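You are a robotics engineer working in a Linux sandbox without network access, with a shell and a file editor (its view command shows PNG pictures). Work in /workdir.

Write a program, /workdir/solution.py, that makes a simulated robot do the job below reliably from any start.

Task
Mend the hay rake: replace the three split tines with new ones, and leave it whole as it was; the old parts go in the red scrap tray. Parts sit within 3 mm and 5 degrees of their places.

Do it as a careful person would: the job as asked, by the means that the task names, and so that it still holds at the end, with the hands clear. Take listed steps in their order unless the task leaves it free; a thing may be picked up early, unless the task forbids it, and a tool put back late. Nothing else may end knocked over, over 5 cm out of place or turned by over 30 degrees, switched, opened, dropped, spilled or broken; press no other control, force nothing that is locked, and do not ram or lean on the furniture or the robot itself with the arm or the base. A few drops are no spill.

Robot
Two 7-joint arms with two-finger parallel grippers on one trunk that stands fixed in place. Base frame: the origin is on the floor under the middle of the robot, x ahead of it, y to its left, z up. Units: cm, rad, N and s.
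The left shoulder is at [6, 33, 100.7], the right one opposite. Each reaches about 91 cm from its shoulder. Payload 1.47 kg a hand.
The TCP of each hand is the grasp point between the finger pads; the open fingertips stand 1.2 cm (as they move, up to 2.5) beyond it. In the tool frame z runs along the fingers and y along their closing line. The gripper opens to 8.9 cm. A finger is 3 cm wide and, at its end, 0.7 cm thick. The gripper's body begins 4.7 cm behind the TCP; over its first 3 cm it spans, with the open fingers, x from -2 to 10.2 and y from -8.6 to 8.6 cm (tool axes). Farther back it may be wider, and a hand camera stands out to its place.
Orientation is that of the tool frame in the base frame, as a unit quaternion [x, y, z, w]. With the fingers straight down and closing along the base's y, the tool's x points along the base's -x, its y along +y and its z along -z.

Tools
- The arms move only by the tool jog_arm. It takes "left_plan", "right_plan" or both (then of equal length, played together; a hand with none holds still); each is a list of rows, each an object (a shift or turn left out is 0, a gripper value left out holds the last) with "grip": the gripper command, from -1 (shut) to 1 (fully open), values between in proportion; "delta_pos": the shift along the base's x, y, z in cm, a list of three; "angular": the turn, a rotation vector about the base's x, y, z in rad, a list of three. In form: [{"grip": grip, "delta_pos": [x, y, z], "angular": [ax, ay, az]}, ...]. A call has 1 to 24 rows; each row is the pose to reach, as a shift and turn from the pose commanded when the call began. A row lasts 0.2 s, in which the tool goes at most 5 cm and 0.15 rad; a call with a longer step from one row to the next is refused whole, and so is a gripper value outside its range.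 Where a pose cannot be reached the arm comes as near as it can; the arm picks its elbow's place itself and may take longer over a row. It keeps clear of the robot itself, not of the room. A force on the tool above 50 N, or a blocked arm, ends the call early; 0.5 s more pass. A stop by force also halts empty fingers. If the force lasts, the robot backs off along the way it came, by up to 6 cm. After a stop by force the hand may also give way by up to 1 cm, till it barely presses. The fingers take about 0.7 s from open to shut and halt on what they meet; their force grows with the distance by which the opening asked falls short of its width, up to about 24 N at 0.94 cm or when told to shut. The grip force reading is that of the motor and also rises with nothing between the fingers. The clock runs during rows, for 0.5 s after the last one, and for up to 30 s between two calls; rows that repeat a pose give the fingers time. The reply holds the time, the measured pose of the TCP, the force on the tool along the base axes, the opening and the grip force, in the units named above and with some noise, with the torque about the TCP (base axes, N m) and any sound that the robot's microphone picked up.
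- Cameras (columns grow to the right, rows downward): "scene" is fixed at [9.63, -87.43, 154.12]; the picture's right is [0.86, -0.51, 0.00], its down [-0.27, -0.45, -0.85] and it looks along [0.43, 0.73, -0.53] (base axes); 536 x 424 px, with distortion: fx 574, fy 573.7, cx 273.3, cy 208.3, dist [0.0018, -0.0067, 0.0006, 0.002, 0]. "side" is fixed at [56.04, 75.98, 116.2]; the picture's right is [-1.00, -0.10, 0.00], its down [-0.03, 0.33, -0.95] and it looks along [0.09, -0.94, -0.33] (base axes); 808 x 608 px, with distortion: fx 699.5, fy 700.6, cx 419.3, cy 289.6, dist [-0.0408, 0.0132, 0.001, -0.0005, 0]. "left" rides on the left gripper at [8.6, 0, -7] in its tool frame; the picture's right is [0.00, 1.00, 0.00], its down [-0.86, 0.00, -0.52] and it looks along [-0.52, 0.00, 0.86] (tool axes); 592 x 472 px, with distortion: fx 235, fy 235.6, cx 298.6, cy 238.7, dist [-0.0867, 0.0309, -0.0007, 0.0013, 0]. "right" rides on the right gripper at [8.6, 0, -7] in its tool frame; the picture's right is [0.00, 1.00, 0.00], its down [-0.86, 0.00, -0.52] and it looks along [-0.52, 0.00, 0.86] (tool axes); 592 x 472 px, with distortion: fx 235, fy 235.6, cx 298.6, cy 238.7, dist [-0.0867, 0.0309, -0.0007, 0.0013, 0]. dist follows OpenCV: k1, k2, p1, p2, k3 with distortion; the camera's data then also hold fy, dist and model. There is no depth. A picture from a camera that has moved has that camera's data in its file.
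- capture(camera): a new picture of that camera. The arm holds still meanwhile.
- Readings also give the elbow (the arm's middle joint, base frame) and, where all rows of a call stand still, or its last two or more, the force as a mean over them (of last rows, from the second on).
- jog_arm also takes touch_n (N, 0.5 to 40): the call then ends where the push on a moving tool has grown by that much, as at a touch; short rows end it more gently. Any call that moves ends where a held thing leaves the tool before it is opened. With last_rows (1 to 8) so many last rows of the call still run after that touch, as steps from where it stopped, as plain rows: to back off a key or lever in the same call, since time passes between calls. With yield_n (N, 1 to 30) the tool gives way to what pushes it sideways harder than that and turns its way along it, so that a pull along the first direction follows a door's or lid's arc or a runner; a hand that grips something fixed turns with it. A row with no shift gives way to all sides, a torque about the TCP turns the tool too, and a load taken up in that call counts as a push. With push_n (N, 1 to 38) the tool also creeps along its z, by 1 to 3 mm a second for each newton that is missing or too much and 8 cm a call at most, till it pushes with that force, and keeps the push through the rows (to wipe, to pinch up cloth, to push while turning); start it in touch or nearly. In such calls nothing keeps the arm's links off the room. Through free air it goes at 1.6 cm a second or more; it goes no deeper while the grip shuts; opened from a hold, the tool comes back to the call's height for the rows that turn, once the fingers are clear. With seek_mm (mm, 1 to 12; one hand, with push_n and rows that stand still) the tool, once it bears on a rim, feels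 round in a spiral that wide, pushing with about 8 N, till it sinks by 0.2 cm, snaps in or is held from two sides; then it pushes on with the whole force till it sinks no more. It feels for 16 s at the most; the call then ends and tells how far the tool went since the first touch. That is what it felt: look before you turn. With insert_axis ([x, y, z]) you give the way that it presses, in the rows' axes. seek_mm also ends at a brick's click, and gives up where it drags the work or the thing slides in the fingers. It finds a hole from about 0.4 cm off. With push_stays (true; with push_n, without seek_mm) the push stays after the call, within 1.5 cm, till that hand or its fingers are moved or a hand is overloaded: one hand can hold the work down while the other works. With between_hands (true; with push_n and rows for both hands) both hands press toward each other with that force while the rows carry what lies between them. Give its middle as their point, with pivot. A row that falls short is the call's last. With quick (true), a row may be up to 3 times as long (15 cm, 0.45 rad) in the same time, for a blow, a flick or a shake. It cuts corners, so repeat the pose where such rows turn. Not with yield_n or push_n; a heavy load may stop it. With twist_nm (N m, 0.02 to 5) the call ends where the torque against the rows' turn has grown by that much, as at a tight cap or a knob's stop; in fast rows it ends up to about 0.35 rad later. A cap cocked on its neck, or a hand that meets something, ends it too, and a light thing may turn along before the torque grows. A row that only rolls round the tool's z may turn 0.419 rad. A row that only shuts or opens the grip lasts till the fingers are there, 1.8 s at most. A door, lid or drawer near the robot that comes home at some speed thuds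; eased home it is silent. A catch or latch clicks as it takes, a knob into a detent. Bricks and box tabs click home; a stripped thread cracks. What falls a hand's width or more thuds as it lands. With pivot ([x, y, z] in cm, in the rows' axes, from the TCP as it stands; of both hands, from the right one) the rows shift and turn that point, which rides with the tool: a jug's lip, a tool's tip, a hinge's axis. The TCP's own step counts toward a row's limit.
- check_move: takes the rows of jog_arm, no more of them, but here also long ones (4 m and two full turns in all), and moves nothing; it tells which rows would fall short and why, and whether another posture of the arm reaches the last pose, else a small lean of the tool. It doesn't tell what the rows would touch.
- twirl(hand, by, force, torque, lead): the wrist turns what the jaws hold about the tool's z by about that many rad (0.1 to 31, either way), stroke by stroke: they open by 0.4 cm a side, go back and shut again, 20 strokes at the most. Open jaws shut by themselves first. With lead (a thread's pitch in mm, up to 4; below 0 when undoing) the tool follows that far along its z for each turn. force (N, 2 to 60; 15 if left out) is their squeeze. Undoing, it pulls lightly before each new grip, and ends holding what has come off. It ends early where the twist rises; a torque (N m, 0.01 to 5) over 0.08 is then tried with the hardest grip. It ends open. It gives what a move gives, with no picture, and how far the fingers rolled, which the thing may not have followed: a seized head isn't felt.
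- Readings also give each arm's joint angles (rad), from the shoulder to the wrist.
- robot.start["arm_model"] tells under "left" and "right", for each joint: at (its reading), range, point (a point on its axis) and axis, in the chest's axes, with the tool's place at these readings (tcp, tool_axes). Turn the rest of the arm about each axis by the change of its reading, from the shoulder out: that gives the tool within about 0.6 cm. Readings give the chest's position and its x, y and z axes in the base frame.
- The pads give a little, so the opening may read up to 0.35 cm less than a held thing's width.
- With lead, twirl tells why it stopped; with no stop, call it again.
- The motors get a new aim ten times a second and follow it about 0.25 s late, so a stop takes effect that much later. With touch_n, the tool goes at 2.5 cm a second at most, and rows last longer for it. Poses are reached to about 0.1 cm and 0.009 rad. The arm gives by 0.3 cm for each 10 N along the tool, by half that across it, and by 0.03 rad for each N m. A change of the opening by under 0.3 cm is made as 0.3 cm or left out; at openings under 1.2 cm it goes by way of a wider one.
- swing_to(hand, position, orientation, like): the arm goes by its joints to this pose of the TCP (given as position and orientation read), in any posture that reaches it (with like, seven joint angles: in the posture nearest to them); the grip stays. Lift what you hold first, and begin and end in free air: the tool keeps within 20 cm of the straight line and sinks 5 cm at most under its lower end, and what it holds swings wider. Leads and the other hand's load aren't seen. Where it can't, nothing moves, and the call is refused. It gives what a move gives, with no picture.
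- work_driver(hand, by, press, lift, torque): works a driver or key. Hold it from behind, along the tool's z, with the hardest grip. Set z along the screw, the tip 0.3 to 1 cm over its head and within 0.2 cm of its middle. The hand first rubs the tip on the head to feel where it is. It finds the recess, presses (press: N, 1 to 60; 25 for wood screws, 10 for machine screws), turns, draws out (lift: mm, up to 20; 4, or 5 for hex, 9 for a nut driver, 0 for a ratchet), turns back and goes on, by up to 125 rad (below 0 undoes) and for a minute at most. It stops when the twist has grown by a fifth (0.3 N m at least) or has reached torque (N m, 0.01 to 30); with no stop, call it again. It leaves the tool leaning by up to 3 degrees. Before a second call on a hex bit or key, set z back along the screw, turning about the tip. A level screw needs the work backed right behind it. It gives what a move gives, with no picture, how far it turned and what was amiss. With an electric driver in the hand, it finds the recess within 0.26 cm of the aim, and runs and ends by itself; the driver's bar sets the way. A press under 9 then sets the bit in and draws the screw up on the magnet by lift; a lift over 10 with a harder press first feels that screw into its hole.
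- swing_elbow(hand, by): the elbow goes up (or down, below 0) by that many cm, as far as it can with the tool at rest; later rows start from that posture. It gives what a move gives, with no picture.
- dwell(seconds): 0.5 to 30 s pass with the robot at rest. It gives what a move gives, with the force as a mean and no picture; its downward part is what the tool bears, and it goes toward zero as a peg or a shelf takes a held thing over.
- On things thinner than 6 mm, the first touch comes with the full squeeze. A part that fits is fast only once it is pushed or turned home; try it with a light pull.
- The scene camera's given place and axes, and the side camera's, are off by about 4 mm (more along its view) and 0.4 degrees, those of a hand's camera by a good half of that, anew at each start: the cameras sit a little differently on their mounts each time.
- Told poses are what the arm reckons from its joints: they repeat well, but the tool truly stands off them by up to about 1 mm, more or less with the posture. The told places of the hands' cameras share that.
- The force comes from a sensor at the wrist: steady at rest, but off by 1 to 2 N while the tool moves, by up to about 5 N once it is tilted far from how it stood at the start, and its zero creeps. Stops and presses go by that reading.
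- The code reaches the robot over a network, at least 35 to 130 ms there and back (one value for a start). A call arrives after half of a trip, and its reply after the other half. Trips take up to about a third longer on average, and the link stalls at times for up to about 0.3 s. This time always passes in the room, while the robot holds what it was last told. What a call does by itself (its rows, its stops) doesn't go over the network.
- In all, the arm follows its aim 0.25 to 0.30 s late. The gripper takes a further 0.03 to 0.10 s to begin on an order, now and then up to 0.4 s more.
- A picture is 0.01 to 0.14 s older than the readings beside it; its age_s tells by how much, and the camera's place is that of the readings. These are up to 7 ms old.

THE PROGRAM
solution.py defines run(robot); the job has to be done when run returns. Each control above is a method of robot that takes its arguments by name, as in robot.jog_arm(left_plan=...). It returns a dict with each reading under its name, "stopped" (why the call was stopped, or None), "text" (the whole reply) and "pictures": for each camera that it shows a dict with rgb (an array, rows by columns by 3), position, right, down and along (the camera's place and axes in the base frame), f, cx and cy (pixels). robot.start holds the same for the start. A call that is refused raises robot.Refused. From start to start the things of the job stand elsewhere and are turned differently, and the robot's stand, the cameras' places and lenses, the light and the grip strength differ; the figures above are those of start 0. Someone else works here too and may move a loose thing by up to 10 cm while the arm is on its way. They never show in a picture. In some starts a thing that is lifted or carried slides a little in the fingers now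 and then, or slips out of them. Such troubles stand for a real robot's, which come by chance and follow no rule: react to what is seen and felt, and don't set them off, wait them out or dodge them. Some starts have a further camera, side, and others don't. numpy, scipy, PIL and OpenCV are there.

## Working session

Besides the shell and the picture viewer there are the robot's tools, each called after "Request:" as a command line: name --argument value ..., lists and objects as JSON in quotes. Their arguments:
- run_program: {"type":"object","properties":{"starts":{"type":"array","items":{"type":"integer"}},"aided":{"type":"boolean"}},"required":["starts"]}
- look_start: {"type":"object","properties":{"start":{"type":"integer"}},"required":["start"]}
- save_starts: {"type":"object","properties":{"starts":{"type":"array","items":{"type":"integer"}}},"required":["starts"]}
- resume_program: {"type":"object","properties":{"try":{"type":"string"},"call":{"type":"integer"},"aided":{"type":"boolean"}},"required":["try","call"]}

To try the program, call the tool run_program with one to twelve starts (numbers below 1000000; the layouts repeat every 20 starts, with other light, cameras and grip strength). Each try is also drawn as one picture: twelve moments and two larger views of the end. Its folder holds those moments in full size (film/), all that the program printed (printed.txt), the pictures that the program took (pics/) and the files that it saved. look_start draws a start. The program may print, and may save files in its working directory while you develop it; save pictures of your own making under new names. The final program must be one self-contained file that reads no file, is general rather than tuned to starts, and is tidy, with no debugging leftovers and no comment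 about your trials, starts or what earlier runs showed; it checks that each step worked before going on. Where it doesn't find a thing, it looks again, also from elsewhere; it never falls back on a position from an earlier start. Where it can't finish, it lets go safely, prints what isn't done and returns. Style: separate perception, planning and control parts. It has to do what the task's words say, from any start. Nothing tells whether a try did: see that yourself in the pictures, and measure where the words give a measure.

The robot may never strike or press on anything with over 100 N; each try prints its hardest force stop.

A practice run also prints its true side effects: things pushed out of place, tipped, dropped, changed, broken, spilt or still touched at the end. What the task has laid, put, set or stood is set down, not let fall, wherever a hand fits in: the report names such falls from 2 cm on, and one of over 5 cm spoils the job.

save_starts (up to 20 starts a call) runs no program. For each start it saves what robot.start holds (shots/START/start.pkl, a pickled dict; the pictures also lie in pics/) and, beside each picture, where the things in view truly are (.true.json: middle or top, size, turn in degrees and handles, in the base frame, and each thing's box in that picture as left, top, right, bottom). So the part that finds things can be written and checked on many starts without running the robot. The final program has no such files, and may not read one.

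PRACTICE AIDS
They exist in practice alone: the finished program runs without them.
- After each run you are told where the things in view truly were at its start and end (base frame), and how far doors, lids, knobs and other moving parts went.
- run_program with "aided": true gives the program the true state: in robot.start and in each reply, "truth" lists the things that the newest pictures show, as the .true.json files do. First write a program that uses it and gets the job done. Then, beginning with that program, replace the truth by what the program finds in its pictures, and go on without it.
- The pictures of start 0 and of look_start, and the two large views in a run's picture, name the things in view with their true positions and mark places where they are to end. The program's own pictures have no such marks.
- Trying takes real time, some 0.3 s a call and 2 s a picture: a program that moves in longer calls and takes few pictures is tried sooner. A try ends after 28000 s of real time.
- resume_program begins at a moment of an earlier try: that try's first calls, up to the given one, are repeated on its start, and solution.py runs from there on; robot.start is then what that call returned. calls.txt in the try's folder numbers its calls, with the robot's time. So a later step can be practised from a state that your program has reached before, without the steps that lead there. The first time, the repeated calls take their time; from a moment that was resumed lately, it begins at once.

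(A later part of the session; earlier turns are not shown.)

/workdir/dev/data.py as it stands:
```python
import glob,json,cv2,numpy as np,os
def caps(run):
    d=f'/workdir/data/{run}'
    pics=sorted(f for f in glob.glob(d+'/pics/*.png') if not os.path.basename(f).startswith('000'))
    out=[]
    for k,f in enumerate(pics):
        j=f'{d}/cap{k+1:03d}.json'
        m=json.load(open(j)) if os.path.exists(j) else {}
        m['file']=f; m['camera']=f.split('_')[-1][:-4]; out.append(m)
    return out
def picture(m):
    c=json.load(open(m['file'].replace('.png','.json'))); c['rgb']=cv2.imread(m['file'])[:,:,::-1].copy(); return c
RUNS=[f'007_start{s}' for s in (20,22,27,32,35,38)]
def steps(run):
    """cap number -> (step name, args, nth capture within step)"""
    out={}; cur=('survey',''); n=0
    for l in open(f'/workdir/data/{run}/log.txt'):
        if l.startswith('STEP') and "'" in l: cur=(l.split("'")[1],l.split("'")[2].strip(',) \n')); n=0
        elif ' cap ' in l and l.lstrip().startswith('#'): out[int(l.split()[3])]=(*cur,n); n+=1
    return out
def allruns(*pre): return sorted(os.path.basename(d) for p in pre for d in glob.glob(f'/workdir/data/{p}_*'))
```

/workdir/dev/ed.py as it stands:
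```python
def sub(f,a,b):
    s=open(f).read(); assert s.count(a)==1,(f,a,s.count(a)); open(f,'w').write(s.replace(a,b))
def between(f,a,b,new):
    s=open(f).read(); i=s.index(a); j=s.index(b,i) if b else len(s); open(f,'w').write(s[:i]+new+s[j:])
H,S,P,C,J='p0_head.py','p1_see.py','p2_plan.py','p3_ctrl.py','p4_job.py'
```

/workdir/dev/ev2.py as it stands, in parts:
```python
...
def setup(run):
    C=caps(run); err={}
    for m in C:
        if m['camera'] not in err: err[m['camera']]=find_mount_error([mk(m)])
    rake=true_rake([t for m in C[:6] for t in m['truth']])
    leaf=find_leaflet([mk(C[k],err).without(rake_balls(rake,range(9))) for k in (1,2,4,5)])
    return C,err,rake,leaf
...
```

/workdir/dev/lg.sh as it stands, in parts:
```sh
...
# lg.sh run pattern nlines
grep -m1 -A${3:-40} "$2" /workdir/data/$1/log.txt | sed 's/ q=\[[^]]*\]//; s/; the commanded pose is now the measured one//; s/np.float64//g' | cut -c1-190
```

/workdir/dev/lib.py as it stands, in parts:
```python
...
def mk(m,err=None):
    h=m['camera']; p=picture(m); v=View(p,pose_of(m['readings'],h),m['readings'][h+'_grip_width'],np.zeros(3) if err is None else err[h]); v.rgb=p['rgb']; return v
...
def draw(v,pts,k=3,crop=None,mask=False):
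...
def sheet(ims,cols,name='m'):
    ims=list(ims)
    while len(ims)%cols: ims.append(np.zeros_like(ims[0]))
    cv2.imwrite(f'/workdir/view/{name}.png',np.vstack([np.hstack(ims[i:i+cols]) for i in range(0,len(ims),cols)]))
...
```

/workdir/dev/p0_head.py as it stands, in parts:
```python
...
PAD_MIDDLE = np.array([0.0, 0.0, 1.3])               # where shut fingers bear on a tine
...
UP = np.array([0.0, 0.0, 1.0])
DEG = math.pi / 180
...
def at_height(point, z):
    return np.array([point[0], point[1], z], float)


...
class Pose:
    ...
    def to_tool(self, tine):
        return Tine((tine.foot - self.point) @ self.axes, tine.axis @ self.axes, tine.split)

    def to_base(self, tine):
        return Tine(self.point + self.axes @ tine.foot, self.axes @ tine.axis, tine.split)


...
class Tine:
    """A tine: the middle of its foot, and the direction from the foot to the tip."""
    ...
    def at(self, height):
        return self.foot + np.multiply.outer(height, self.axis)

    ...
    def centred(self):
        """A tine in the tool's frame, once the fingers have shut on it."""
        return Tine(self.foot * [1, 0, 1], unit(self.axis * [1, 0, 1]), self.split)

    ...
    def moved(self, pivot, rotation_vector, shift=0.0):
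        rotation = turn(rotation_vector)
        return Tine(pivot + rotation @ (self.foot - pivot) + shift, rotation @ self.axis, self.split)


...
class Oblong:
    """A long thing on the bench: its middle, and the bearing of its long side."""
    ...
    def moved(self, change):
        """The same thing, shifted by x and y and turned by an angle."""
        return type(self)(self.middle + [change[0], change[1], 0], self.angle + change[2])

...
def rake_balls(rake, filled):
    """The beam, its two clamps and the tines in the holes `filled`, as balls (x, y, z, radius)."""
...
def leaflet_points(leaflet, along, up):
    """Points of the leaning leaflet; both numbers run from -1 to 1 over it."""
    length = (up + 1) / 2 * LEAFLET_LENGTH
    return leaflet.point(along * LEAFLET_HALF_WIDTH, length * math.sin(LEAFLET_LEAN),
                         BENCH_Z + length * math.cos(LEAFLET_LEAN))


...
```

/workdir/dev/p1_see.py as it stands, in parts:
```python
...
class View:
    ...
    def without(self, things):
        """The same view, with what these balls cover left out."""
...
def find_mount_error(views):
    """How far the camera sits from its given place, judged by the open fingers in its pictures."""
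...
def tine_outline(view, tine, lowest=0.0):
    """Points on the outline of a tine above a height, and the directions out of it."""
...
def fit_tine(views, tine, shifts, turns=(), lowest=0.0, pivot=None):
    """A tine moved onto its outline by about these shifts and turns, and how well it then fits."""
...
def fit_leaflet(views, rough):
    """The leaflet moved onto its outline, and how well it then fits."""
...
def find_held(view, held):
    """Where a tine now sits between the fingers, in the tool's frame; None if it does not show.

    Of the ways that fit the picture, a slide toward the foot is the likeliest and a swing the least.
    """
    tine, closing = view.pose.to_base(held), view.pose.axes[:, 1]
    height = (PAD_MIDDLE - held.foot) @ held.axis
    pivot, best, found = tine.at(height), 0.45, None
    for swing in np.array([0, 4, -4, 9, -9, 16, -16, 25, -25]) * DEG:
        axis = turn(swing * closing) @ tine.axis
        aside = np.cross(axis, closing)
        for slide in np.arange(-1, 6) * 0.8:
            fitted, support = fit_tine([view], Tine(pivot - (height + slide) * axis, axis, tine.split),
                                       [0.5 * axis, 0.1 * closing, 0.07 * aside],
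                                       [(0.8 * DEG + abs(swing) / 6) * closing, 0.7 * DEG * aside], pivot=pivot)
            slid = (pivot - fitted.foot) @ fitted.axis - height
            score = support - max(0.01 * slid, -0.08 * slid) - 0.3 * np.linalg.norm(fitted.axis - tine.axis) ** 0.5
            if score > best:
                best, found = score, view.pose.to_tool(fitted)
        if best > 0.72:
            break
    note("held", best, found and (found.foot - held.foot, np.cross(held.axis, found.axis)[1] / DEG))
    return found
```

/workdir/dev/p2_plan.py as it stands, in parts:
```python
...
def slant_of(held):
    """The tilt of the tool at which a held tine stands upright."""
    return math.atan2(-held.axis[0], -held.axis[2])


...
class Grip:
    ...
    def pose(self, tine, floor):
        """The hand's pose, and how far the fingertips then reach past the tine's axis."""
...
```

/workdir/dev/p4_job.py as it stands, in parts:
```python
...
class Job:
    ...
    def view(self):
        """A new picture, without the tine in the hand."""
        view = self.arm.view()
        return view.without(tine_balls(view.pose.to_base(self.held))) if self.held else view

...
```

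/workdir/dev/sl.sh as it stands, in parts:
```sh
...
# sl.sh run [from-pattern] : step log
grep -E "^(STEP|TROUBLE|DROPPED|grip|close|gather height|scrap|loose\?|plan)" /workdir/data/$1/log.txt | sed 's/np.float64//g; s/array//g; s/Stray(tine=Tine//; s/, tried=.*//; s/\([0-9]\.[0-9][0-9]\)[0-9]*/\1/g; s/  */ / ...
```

```bash
cd /workdir/dev; awk '/^STEP...insert/{n++} n==2||n==3' /workdir/data/011_start90/log.txt | grep -E "^(STEP|held|hole|proud|plan|TROUBLE)|INHAND|check" | sed 's/np.float64//g; s/array//g; s/\([0-9]\.[0-9][0-9]\)[0-9]*/\1/g; s/  */ /g; s/proud //' | cut -c1-170 | tr '\n' ';' | cut -c1-3000; echo;  awk '/^STEP...insert/{n++} n==3' /workdir/data/011_start90/log.txt | grep -m1 -B4 -A14 proud | sed 's/ q=\[[^]]*\]//; s/; the commanded pose is now the measured one//' | cut -c1-120
```

```text
STEP ('insert', 7);plan reach the hole 2.21; #334 cap left 70 INHAND [-0.29 0.04 1.77] tilt 2;held 0.68 (([ 0.19, 0.03, -0.34]), (4.07)); #336 cap left 71 INHAND [-0.36 0.05 1.82] tilt 6;hole 0.95 0.92 [0.17 0.23 2.2 ];2.41;2.41;2.42;2.42;2.37;2.37;2.42;2.41;2.42;2.42;2.41;2.41;2.36;2.35;2.41;2.41;2.1;1.3;TROUBLE the new tine does not go into the hole;STEP ('turn_over',);plan lay the tine down 0.61;TROUBLE the left arm finds no way there;STEP ('turn_over',);plan lay the tine down 0.61;STEP ('search', Stray(tine=Tine(foot=([44.1 , 1.57, 76.71]), axis=([-0.05, 1. , 0. ]), split=False), seen=False, tried=[]));plan look there 0.3;STEP ('gather', Stray(tine=Tine(foot=([44.23, 1.67, 74.87]), axis=([-0.05, 1. , -0.01]), split=False), seen=True, tried=[]));plan grip the fallen tine 0.68; #449 cap left 78 INHAND [-1.03 0.05 2.24] tilt 90;held 0.87 (([-0.02, 0.04, -0.03]), (0.01));STEP ('insert', 7);plan reach the hole 2.72; #452 cap left 79 INHAND [-0.98 0.11 2.28] tilt 1;held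 0.78 (([ 0.02, -0.01, 0.01]), (0.09)); #454 cap left 80 INHAND [-0.97 0.14 2.19] tilt 1;hole 0.95 0.92 [0.01 0.06 2.2 ];2.2;2.18;2.19;2.19;2.2;2.21;2.21;2.2;2.18;2.17;2.19;2.16;2.2;2.17;2.15;2.14;2.16;2.15;TROUBLE the new tine does not go into the hole;

hole 0.95 0.92 [0.01 0.06 2.2 ]
   #455 jog l t=695.3 p=[52.85, 23.72, 89.1] F=[0.2, -0.6, -0.3] w=1.35 g=27.1  
   #456 jog l t=697.1 p=[52.82, 23.68, 86.8] F=[0.2, -0.7, -0.1] w=1.35 g=27.3  
   #457 jog l t=699.7 p=[52.84, 23.73, 85.28] F=[0.3, -0.6, 0.3] w=1.35 g=26.9 stopped in row 10 (left hand): the force 
proud 2.2
   #458 jog l t=700.9 p=[52.84, 23.75, 85.28] F=[0.3, -0.7, -0.1] w=1.35 g=26.8  
   #459 jog l t=702.1 p=[52.85, 23.76, 85.26] F=[0.2, -0.5, -0.2] w=1.35 g=27.2 stopped in row 3 (left hand): the force 
proud 2.18
   #460 jog l t=703.3 p=[52.86, 23.75, 85.28] F=[0.3, -0.7, -0.3] w=1.35 g=27.3  
   #461 jog l t=704.9 p=[52.83, 23.69, 87.78] F=[0.7, -0.7, -0.2] w=1.35 g=26.8  
   #462 jog l t=705.9 p=[53.17, 23.9, 86.83] F=[0.5, -0.3, -0.3] w=1.35 g=26.8  
   #463 jog l t=706.7 p=[53.18, 23.8, 86.7] F=[0.2, -0.4, -0.1] w=1.35 g=27.4  
   #464 jog l t=707.6 p=[53.17, 23.91, 86.83] F=[0.2, -0.5, -0.3] w=1.35 g=26.6  
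   #465 jog l t=708.6 p=[53.2, 23.85, 86.84] F=[0.0, -0.5, -0.1] w=1.35 g=26.3  
   #466 jog l t=711.1 p=[53.19, 23.8, 85.27] F=[0.2, -0.6, -0.1] w=1.35 g=27.0 stopped in row 10 (left hand): the force 
proud 2.19
   #467 jog l t=712.3 p=[53.19, 23.82, 85.27] F=[0.3, -0.4, -0.1] w=1.35 g=26.7  
   #468 jog l t=713.5 p=[53.2, 23.82, 85.27] F=[-0.1, -0.8, 0.7] w=1.35 g=27.0 stopped in row 3 (left hand): the force o
proud 2.19
```

```bash
cd /workdir/dev; cat > t13.py <<'E'
from lib import *
C=caps('011_start90'); ims=[]
for k in (70,71,79,80,81,82):
    m=C[k-1]; v=mk(m); ims.append(draw(v,[],2,(v.pose.point+3*v.pose.axes[:,2],500,500)))
    t=min([t for t in m['truth'] if 'ash' in t['name']],key=lambda t:np.linalg.norm(t['centre']-v.pose.point)); print(k,t,v.pose.point,v.pose.axes[:,2])
sheet(ims,3)
E
python t13.py;  awk '/^STEP...insert/{n++} n==4||n==5' /workdir/data/011_start90/log.txt | grep -E "^(STEP|held|hole|proud|plan|TROUBLE)|INHAND|check" | sed 's/np.float64//g; s/array//g; s/\([0-9]\.[0-9][0-9]\)[0-9]*/\1/g; s/  */ /g; s/proud //' | cut -c1-70 | tr '\n' ';' | cut -c1-3000
```

```text
70 {'name': 'ash tine', 'centre': [57.0, -14.5, 82.5], 'size': [1.4, 1.4, 11.0], 'yaw': -87.0, 'tilt': 0, 'foot_top_z': [77.0, 88.0]} [ 38.   -44.01 108.  ] [ 0. -0. -1.]
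71 {'name': 'ash tine', 'centre': [57.0, -14.5, 82.5], 'size': [1.4, 1.4, 11.0], 'yaw': -87.0, 'tilt': 0, 'foot_top_z': [77.0, 88.0]} [ 38.   -44.01 108.  ] [ 0. -0. -1.]
79 {'name': 'ash tine', 'centre': [55.0, 24.5, 92.4], 'size': [1.4, 1.4, 11.0], 'yaw': 7.0, 'tilt': 1, 'foot_top_z': [86.9, 97.9]} [52.78 23.58 93.04] [ 0.74  0.27 -0.62]
80 {'name': 'ash tine', 'centre': [55.0, 24.6, 88.5], 'size': [1.4, 1.4, 11.0], 'yaw': 7.0, 'tilt': 1, 'foot_top_z': [83.0, 94.0]} [52.86 23.68 89.09] [ 0.74  0.27 -0.62]
81 {'name': 'ash tine', 'centre': [55.0, 24.6, 92.5], 'size': [1.4, 1.4, 11.0], 'yaw': 6.0, 'tilt': 11, 'foot_top_z': [87.0, 98.1]} [52.83 23.72 93.09] [ 0.74  0.27 -0.61]
82 {'name': 'ash tine', 'centre': [55.0, 24.5, 88.7], 'size': [1.4, 1.4, 11.0], 'yaw': 6.0, 'tilt': 11, 'foot_top_z': [83.1, 94.2]} [52.8  23.66 89.2 ] [ 0.74  0.27 -0.62]
STEP ('insert', 7);plan reach the hole 2.65; #524 cap left 81 INHAND [-0.97 0.07 2.21] tilt 11;held 0.75 (([ 0.12, -0.02, 0.09]), (0.02)); #526 cap left 82 INHAND [-1.07 0.04 2.16] tilt 11;hole 0.95 0.92 [-0. 0.04 2.2 ];1.98;1.96;1.88;1.86;1.9;1.87;1.87;1.82;1.81;1.79;2.05;2.01;1.93;1.94;1.99;1.97;1.81;1.8;TROUBLE the new tine does not go into the hole;STEP ('turn_over',);plan lay the tine down 0.27;STEP ('search', Stray(tine=Tine(foot=([44.13, 1.56, 75.99]), axis=([-0;plan look there 0.3;STEP ('gather', Stray(tine=Tine(foot=([44.19, 1.32, 74.9 ]), axis=([-0;plan grip the fallen tine 0.68; #637 cap left 89 INHAND [-0.96 0.07 2.26] tilt 90;held 0.86 (([-0.01, 0.04, 0.04]), (-0.10));STEP ('insert', 7);plan reach the hole 2.42; #640 cap left 90 INHAND [-0.92 0.12 2.26] tilt 1;held 0.79 (([ 0.02, -0.02, 0.02]), (0.07)); #642 cap left 91 INHAND [-0.88 0.07 2.21] tilt 1;hole 0.95 0.92 [0.01 0.05 2.2 ];0.12;STEP ('press', 7);plan press the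 tine 1.27;STEP ('take_spare', 3);plan get a new tine 2.21; #677 cap left 95 INHAND [0.57 0.16 1.56] tilt 0;held 0.87 (([0.01, 0.01, 0.06]), (-0.08));
```

View /workdir/view/m.png

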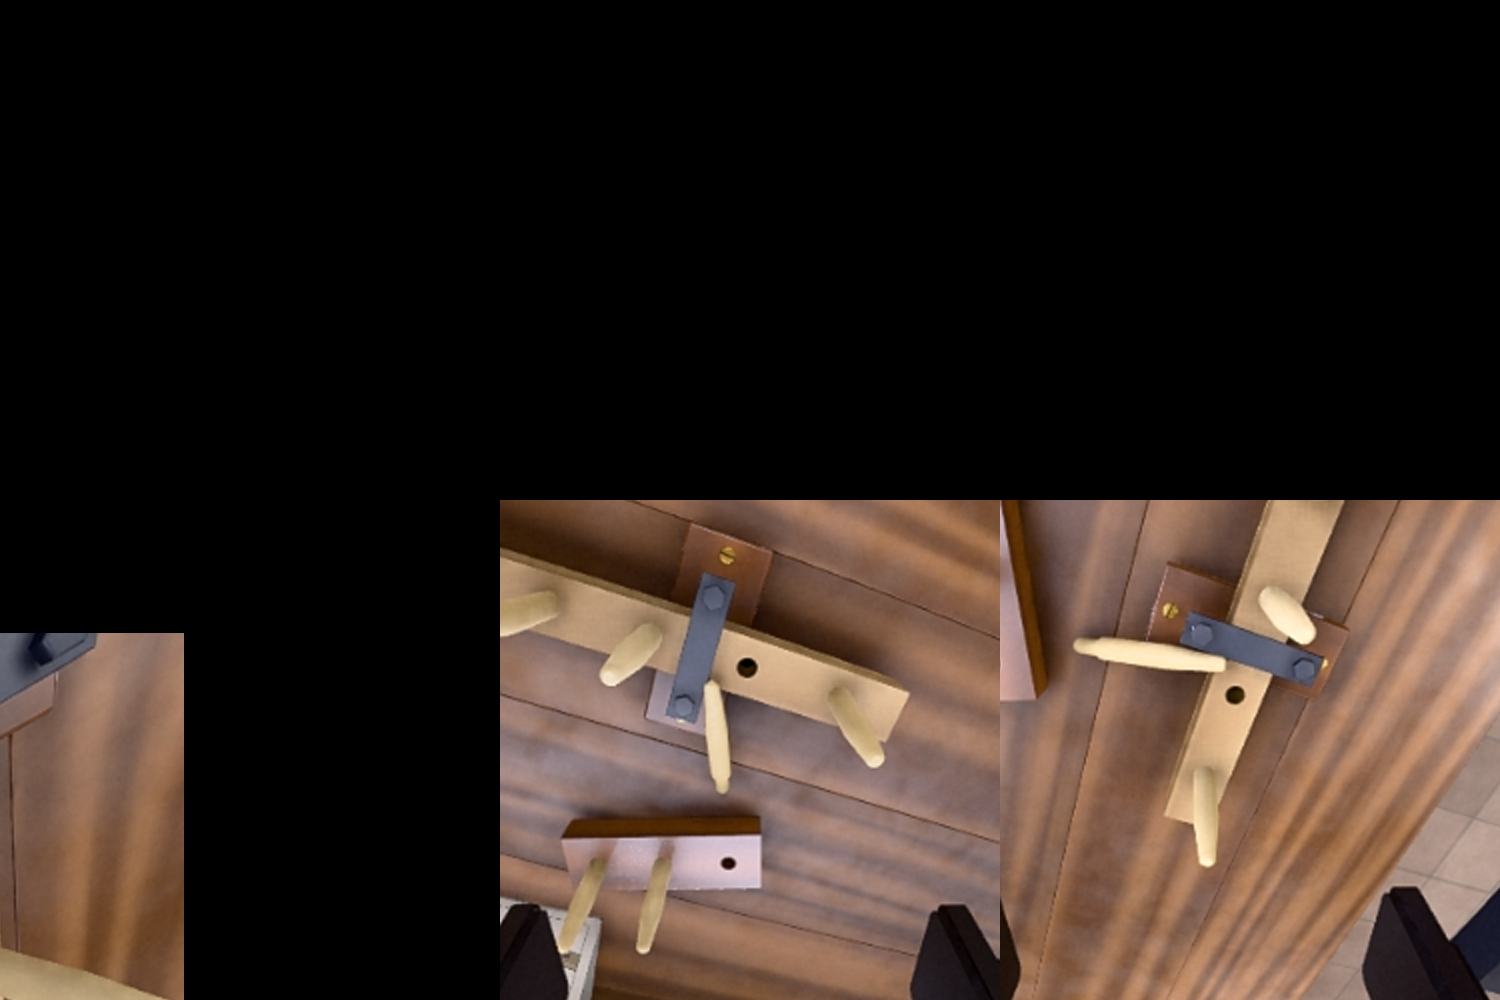

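```bash
cd /workdir/dev; python - <<'E'
from ed import *
sub('data.py',"""pics=sorted(f for f in glob.glob(d+'/pics/*.png') if not os.path.basename(f).startswith('000'))""","""pics=sorted((f for f in glob.glob(d+'/pics/*.png') if not os.path.basename(f).startswith('000')),key=lambda f:int(os.path.basename(f).split('_')[0]))""")
E
sed -i 's/(70,71,79,80,81,82)/(79,80,82)/; s/,500,500)/,400,640)/; s/; print(k,t.*//' t13.py; python t13.py
```

```text
(no output)
```

View /workdir/view/m.png

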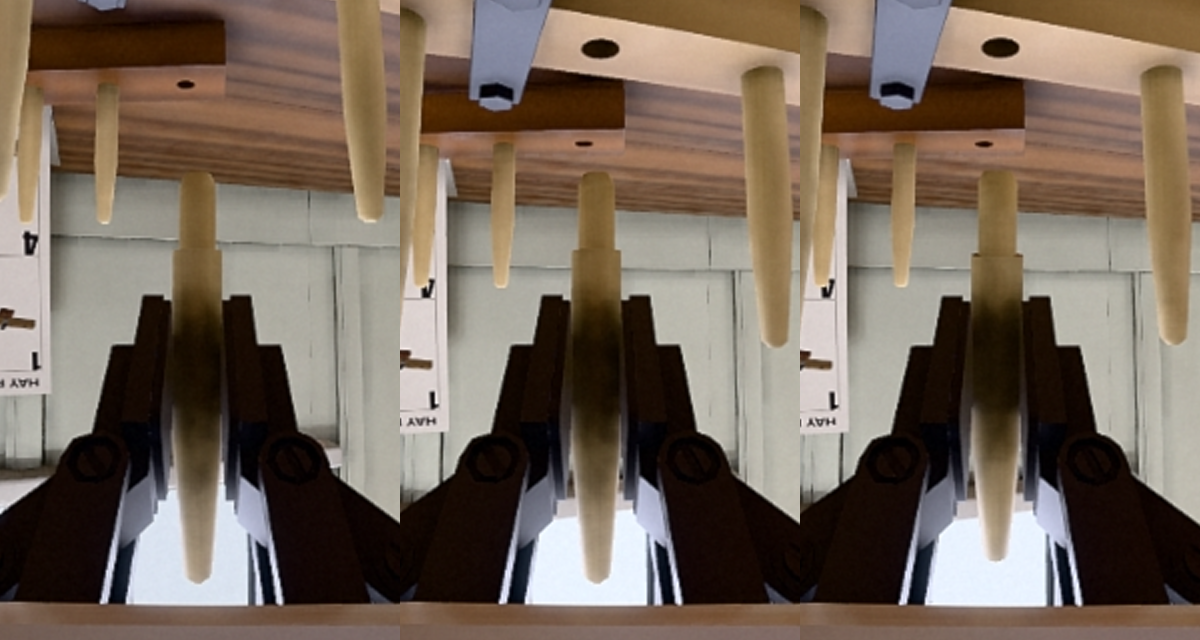

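```bash
cd /workdir/dev; cat > t14.py <<'E'
from lib import *
C=caps('011_start90'); err={'left':find_mount_error([mk(C[0])])}; ims=[]
s=52*DEG; ax=np.array([-math.sin(s),0,-math.cos(s)]); held=Tine(np.array([-0.97,0,2.24])-5.5*ax,ax)
for k in (80,82):
    v=mk(C[k-1],err); tine=v.pose.to_base(held); cl=v.pose.axes[:,1]; h=(PAD_MIDDLE-held.foot)@ax; pv=tine.at(h); row=[]
    for sw in (-16,-9,-4,0,4,9,16):
        t=tine.moved(pv,sw*DEG*cl); aside=np.cross(t.axis,cl)
        f,su=fit_tine([v],t,[0.5*t.axis,0.1*cl,0.07*aside],[(0.8+abs(sw)/6)*DEG*cl,0.7*DEG*aside],pivot=pv); row.append(round(float(su),2))
    print(k,row); ims.append(draw(v,[tine_outline(v,tine)[0]],2,(v.pose.point+3*v.pose.axes[:,2],400,640),True))
sheet(ims,2)
E
python t14.py
```

```text
80 [0.56, 0.72, 0.72, 0.78, 0.74, 0.75, 0.68]
82 [0.33, 0.34, 0.38, 0.48, 0.58, 0.65, 0.63]
```

View /workdir/view/m.png

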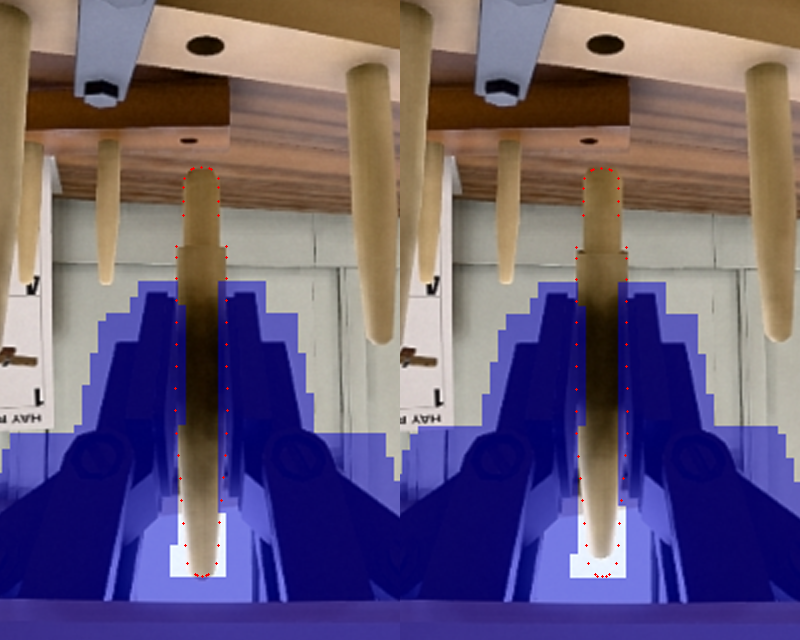

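```bash
cd /workdir/dev; export OMP_NUM_THREADS=1 OPENBLAS_NUM_THREADS=1; cat > ev3.py <<'E'
from lib import *
from multiprocessing import Pool
cv2.setNumThreads(1)
def one(run):
    C=caps(run); S=steps(run); err={}; out=[]
    for m in C:
        if m['camera'] not in err: err[m['camera']]=find_mount_error([mk(m)])
    for k in S:
        if S[k][0]!='insert' or S[k][2]!=0: continue
        m=C[k-1]; v=mk(m,err)
        t=min([t for t in m['truth'] if 'ash' in t['name']],key=lambda t:np.linalg.norm(t['centre']-v.pose.point))
        if np.linalg.norm(t['centre']-v.pose.point)>7 or t['tilt']>1: continue
        true=v.pose.to_tool(Tine(np.array(t['centre'])-5.5*UP,UP)).centred(); pv=true.at((PAD_MIDDLE-true.foot)@true.axis); row=[]
        for sw,sl in ((0,0),(4,0),(-4,0),(10,0),(-10,0),(0,1.5)):
            f=find_held(v,true.moved(pv,[0,sw*DEG,0],sl*true.axis))
            row.append(np.nan if f is None else np.cross(true.axis,f.foot-true.foot)[1])
        out.append((slant_of(true)/DEG,*row))
    return out
if __name__=='__main__':
    O=np.array([o for r in Pool(2).map(one,allruns('009','010','011'),1) for o in r])
    for lo,hi in ((-10,6),(6,30),(30,60)):
        A=O[(O[:,0]>lo)&(O[:,0]<=hi),1:]; print(lo,hi,len(A),'nan',np.isnan(A).sum(0),'med',np.nanmedian(np.abs(A),0),'90%',np.nanpercentile(np.abs(A),90,0),'max',np.nanmax(np.abs(A),0))
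E
time python ev3.py; python - <<'E'
from ed import *
sub(S,'''    tine, closing = view.pose.to_base(held), view.pose.axes[:, 1]
''','''    view = copy.copy(view)
    view.free = ndimage.maximum_filter(view.free, (21, 1))      # the tip shows right by the hand's body
    tine, closing = view.pose.to_base(held), view.pose.axes[:, 1]
''')
E
python ev3.py
```

```text
-10 6 32 nan [0 0 0 0 0 0] med [0.01 0.37 0.11 0.07 0.05 0.01] 90% [0.06 0.39 0.51 0.19 0.7  0.08] max [0.31 0.42 0.67 0.34 2.21 0.31]
6 30 2 nan [0 0 0 0 0 0] med [0.03 0.39 0.47 0.95 0.39 0.01] 90% [0.04 0.41 0.53 0.95 0.55 0.01] max [0.04 0.41 0.55 0.95 0.59 0.02]
30 60 21 nan [0 0 0 0 0 0] med [0.01 0.38 0.39 0.91 1.   0.01] 90% [0.02 0.41 0.45 0.96 1.19 0.03] max [0.38 0.42 0.47 1.06 1.46 0.38]
-10 6 32 nan [0 0 0 0 0 0] med [0.04 0.38 0.1  0.08 0.08 0.04] 90% [0.1  0.41 0.55 0.31 0.59 0.1 ] max [0.28 0.41 0.61 0.84 1.84 0.31]
6 30 2 nan [0 0 0 0 0 0] med [0.03 0.41 0.45 0.94 0.05 0.03] 90% [0.04 0.41 0.51 0.94 0.05 0.04] max [0.04 0.41 0.52 0.95 0.05 0.04]
30 60 21 nan [0 0 0 0 0 0] med [0.01 0.38 0.4  0.84 0.99 0.02] 90% [0.02 0.4  0.52 0.97 1.02 0.03] max [0.34 0.41 0.79 1.06 1.1  0.34]
real	0m52.069s
user	1m34.737s
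sys	0m0.516s
```

```bash
cd /workdir/dev; export OMP_NUM_THREADS=1 OPENBLAS_NUM_THREADS=1; python - <<'E'
from ed import *
sub(S,'if best > 0.72:','if best > 0.85:')
sub(S,'0.3 * np.linalg.norm(fitted.axis - tine.axis) ** 0.5','0.2 * np.linalg.norm(fitted.axis - tine.axis) ** 0.5')
E
time python ev3.py; sed -i 's/for k in (80,82):/for k in (79,80,81,82):/; s/v=mk(C\[k-1\],err);/v=mk(C[k-1],err); v.free=ndimage.maximum_filter(v.free,(21,1));/' t14.py; python t14.py
```

```text
-10 6 32 nan [0 0 0 0 0 0] med [0.04 0.1  0.08 0.08 0.07 0.04] 90% [0.16 0.39 0.19 0.3  0.26 0.11] max [0.37 0.41 0.55 0.55 0.71 0.31]
6 30 2 nan [0 0 0 0 0 0] med [0.03 0.28 0.22 0.18 0.05 0.03] 90% [0.04 0.4  0.35 0.25 0.05 0.04] max [0.04 0.43 0.38 0.27 0.05 0.04]
30 60 21 nan [0 0 0 0 0 0] med [0.02 0.38 0.4  0.48 0.55 0.02] 90% [0.35 0.41 0.79 0.96 1.02 0.36] max [0.55 1.06 0.83 0.97 1.07 0.92]
79 [0.8, 0.79, 0.77, 0.79, 0.76, 0.73, 0.68]
80 [0.65, 0.7, 0.68, 0.81, 0.73, 0.73, 0.71]
81 [0.45, 0.53, 0.54, 0.62, 0.63, 0.69, 0.71]
82 [0.37, 0.34, 0.4, 0.51, 0.65, 0.69, 0.66]
real	2m12.443s
user	3m58.973s
sys	0m0.454s
```

```bash
cd /workdir/dev; export OMP_NUM_THREADS=1 OPENBLAS_NUM_THREADS=1; python - <<'E'
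from ed import *
sub(S,'if best > 0.85:','if best > 0.72:')
sub(S,'0.2 * np.linalg.norm(fitted.axis - tine.axis) ** 0.5','0.3 * np.linalg.norm(fitted.axis - tine.axis) ** 0.5')
sub(S,'''    view = copy.copy(view)
    view.free = ndimage.maximum_filter(view.free, (21, 1))      # the tip shows right by the hand's body
''','')
E
cat > t15.py <<'E'
from lib import *
from ev2 import setup
VERB[0]=True
C,err,rake,leaf=setup('011_start82')
t=[t for m in C for t in m['truth'] if 'leaflet' in t['name']][0]
a=(t['yaw']+180)*DEG; L=Oblong(at_height(t['centre'],0),a); L=Oblong(L.middle-9.4*L.across,a)
V=[mk(C[k],err).without(rake_balls(rake,range(9))) for k in (1,2,4,5)]
print(L,fit_leaflet(V,L))
s=np.linspace(-1,1,30)
sheet([draw(v,[leaflet_points(L,s,-np.ones(30))],1)[:330] for v in V],2)
E
python t15.py | cut -c1-200
```

```text
    leaflet 0.5 Oblong(middle=array([71.49, -2.23,  0.  ]), angle=np.float64(1.6530978824461413))
    leaflet 0.26 Oblong(middle=array([98.23, 49.36,  0.  ]), angle=np.float64(1.7678839139398839))
    leaflet 0.41 Oblong(middle=array([80.99, -6.44,  0.  ]), angle=np.float64(1.62327000776237))
    leaflet 0.2 Oblong(middle=array([ 59.21, -31.63,   0.  ]), angle=np.float64(1.50056660447585))
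    leaflet 0.27 Oblong(middle=array([66.76, 29.05,  0.  ]), angle=np.float64(1.7979321279606642))
    leaflet 0.28 Oblong(middle=array([ 43.26, -35.9 ,   0.  ]), angle=np.float64(1.6706005008659965))
    leaflet 0.33 Oblong(middle=array([ 47.59, -40.15,   0.  ]), angle=np.float64(1.6328200427972044))
    leaflet 0.17 Oblong(middle=array([ 54.99, -42.36,   0.  ]), angle=np.float64(1.469816608948609))
Oblong(middle=array([70.81,  5.21,  0.  ]), angle=1.6231562043547265) (Oblong(middle=array([70.98,  5.  ,  0.  ]), angle=np.float64(1.6331854370721968)), np.float64(0.8356639470973629))
```

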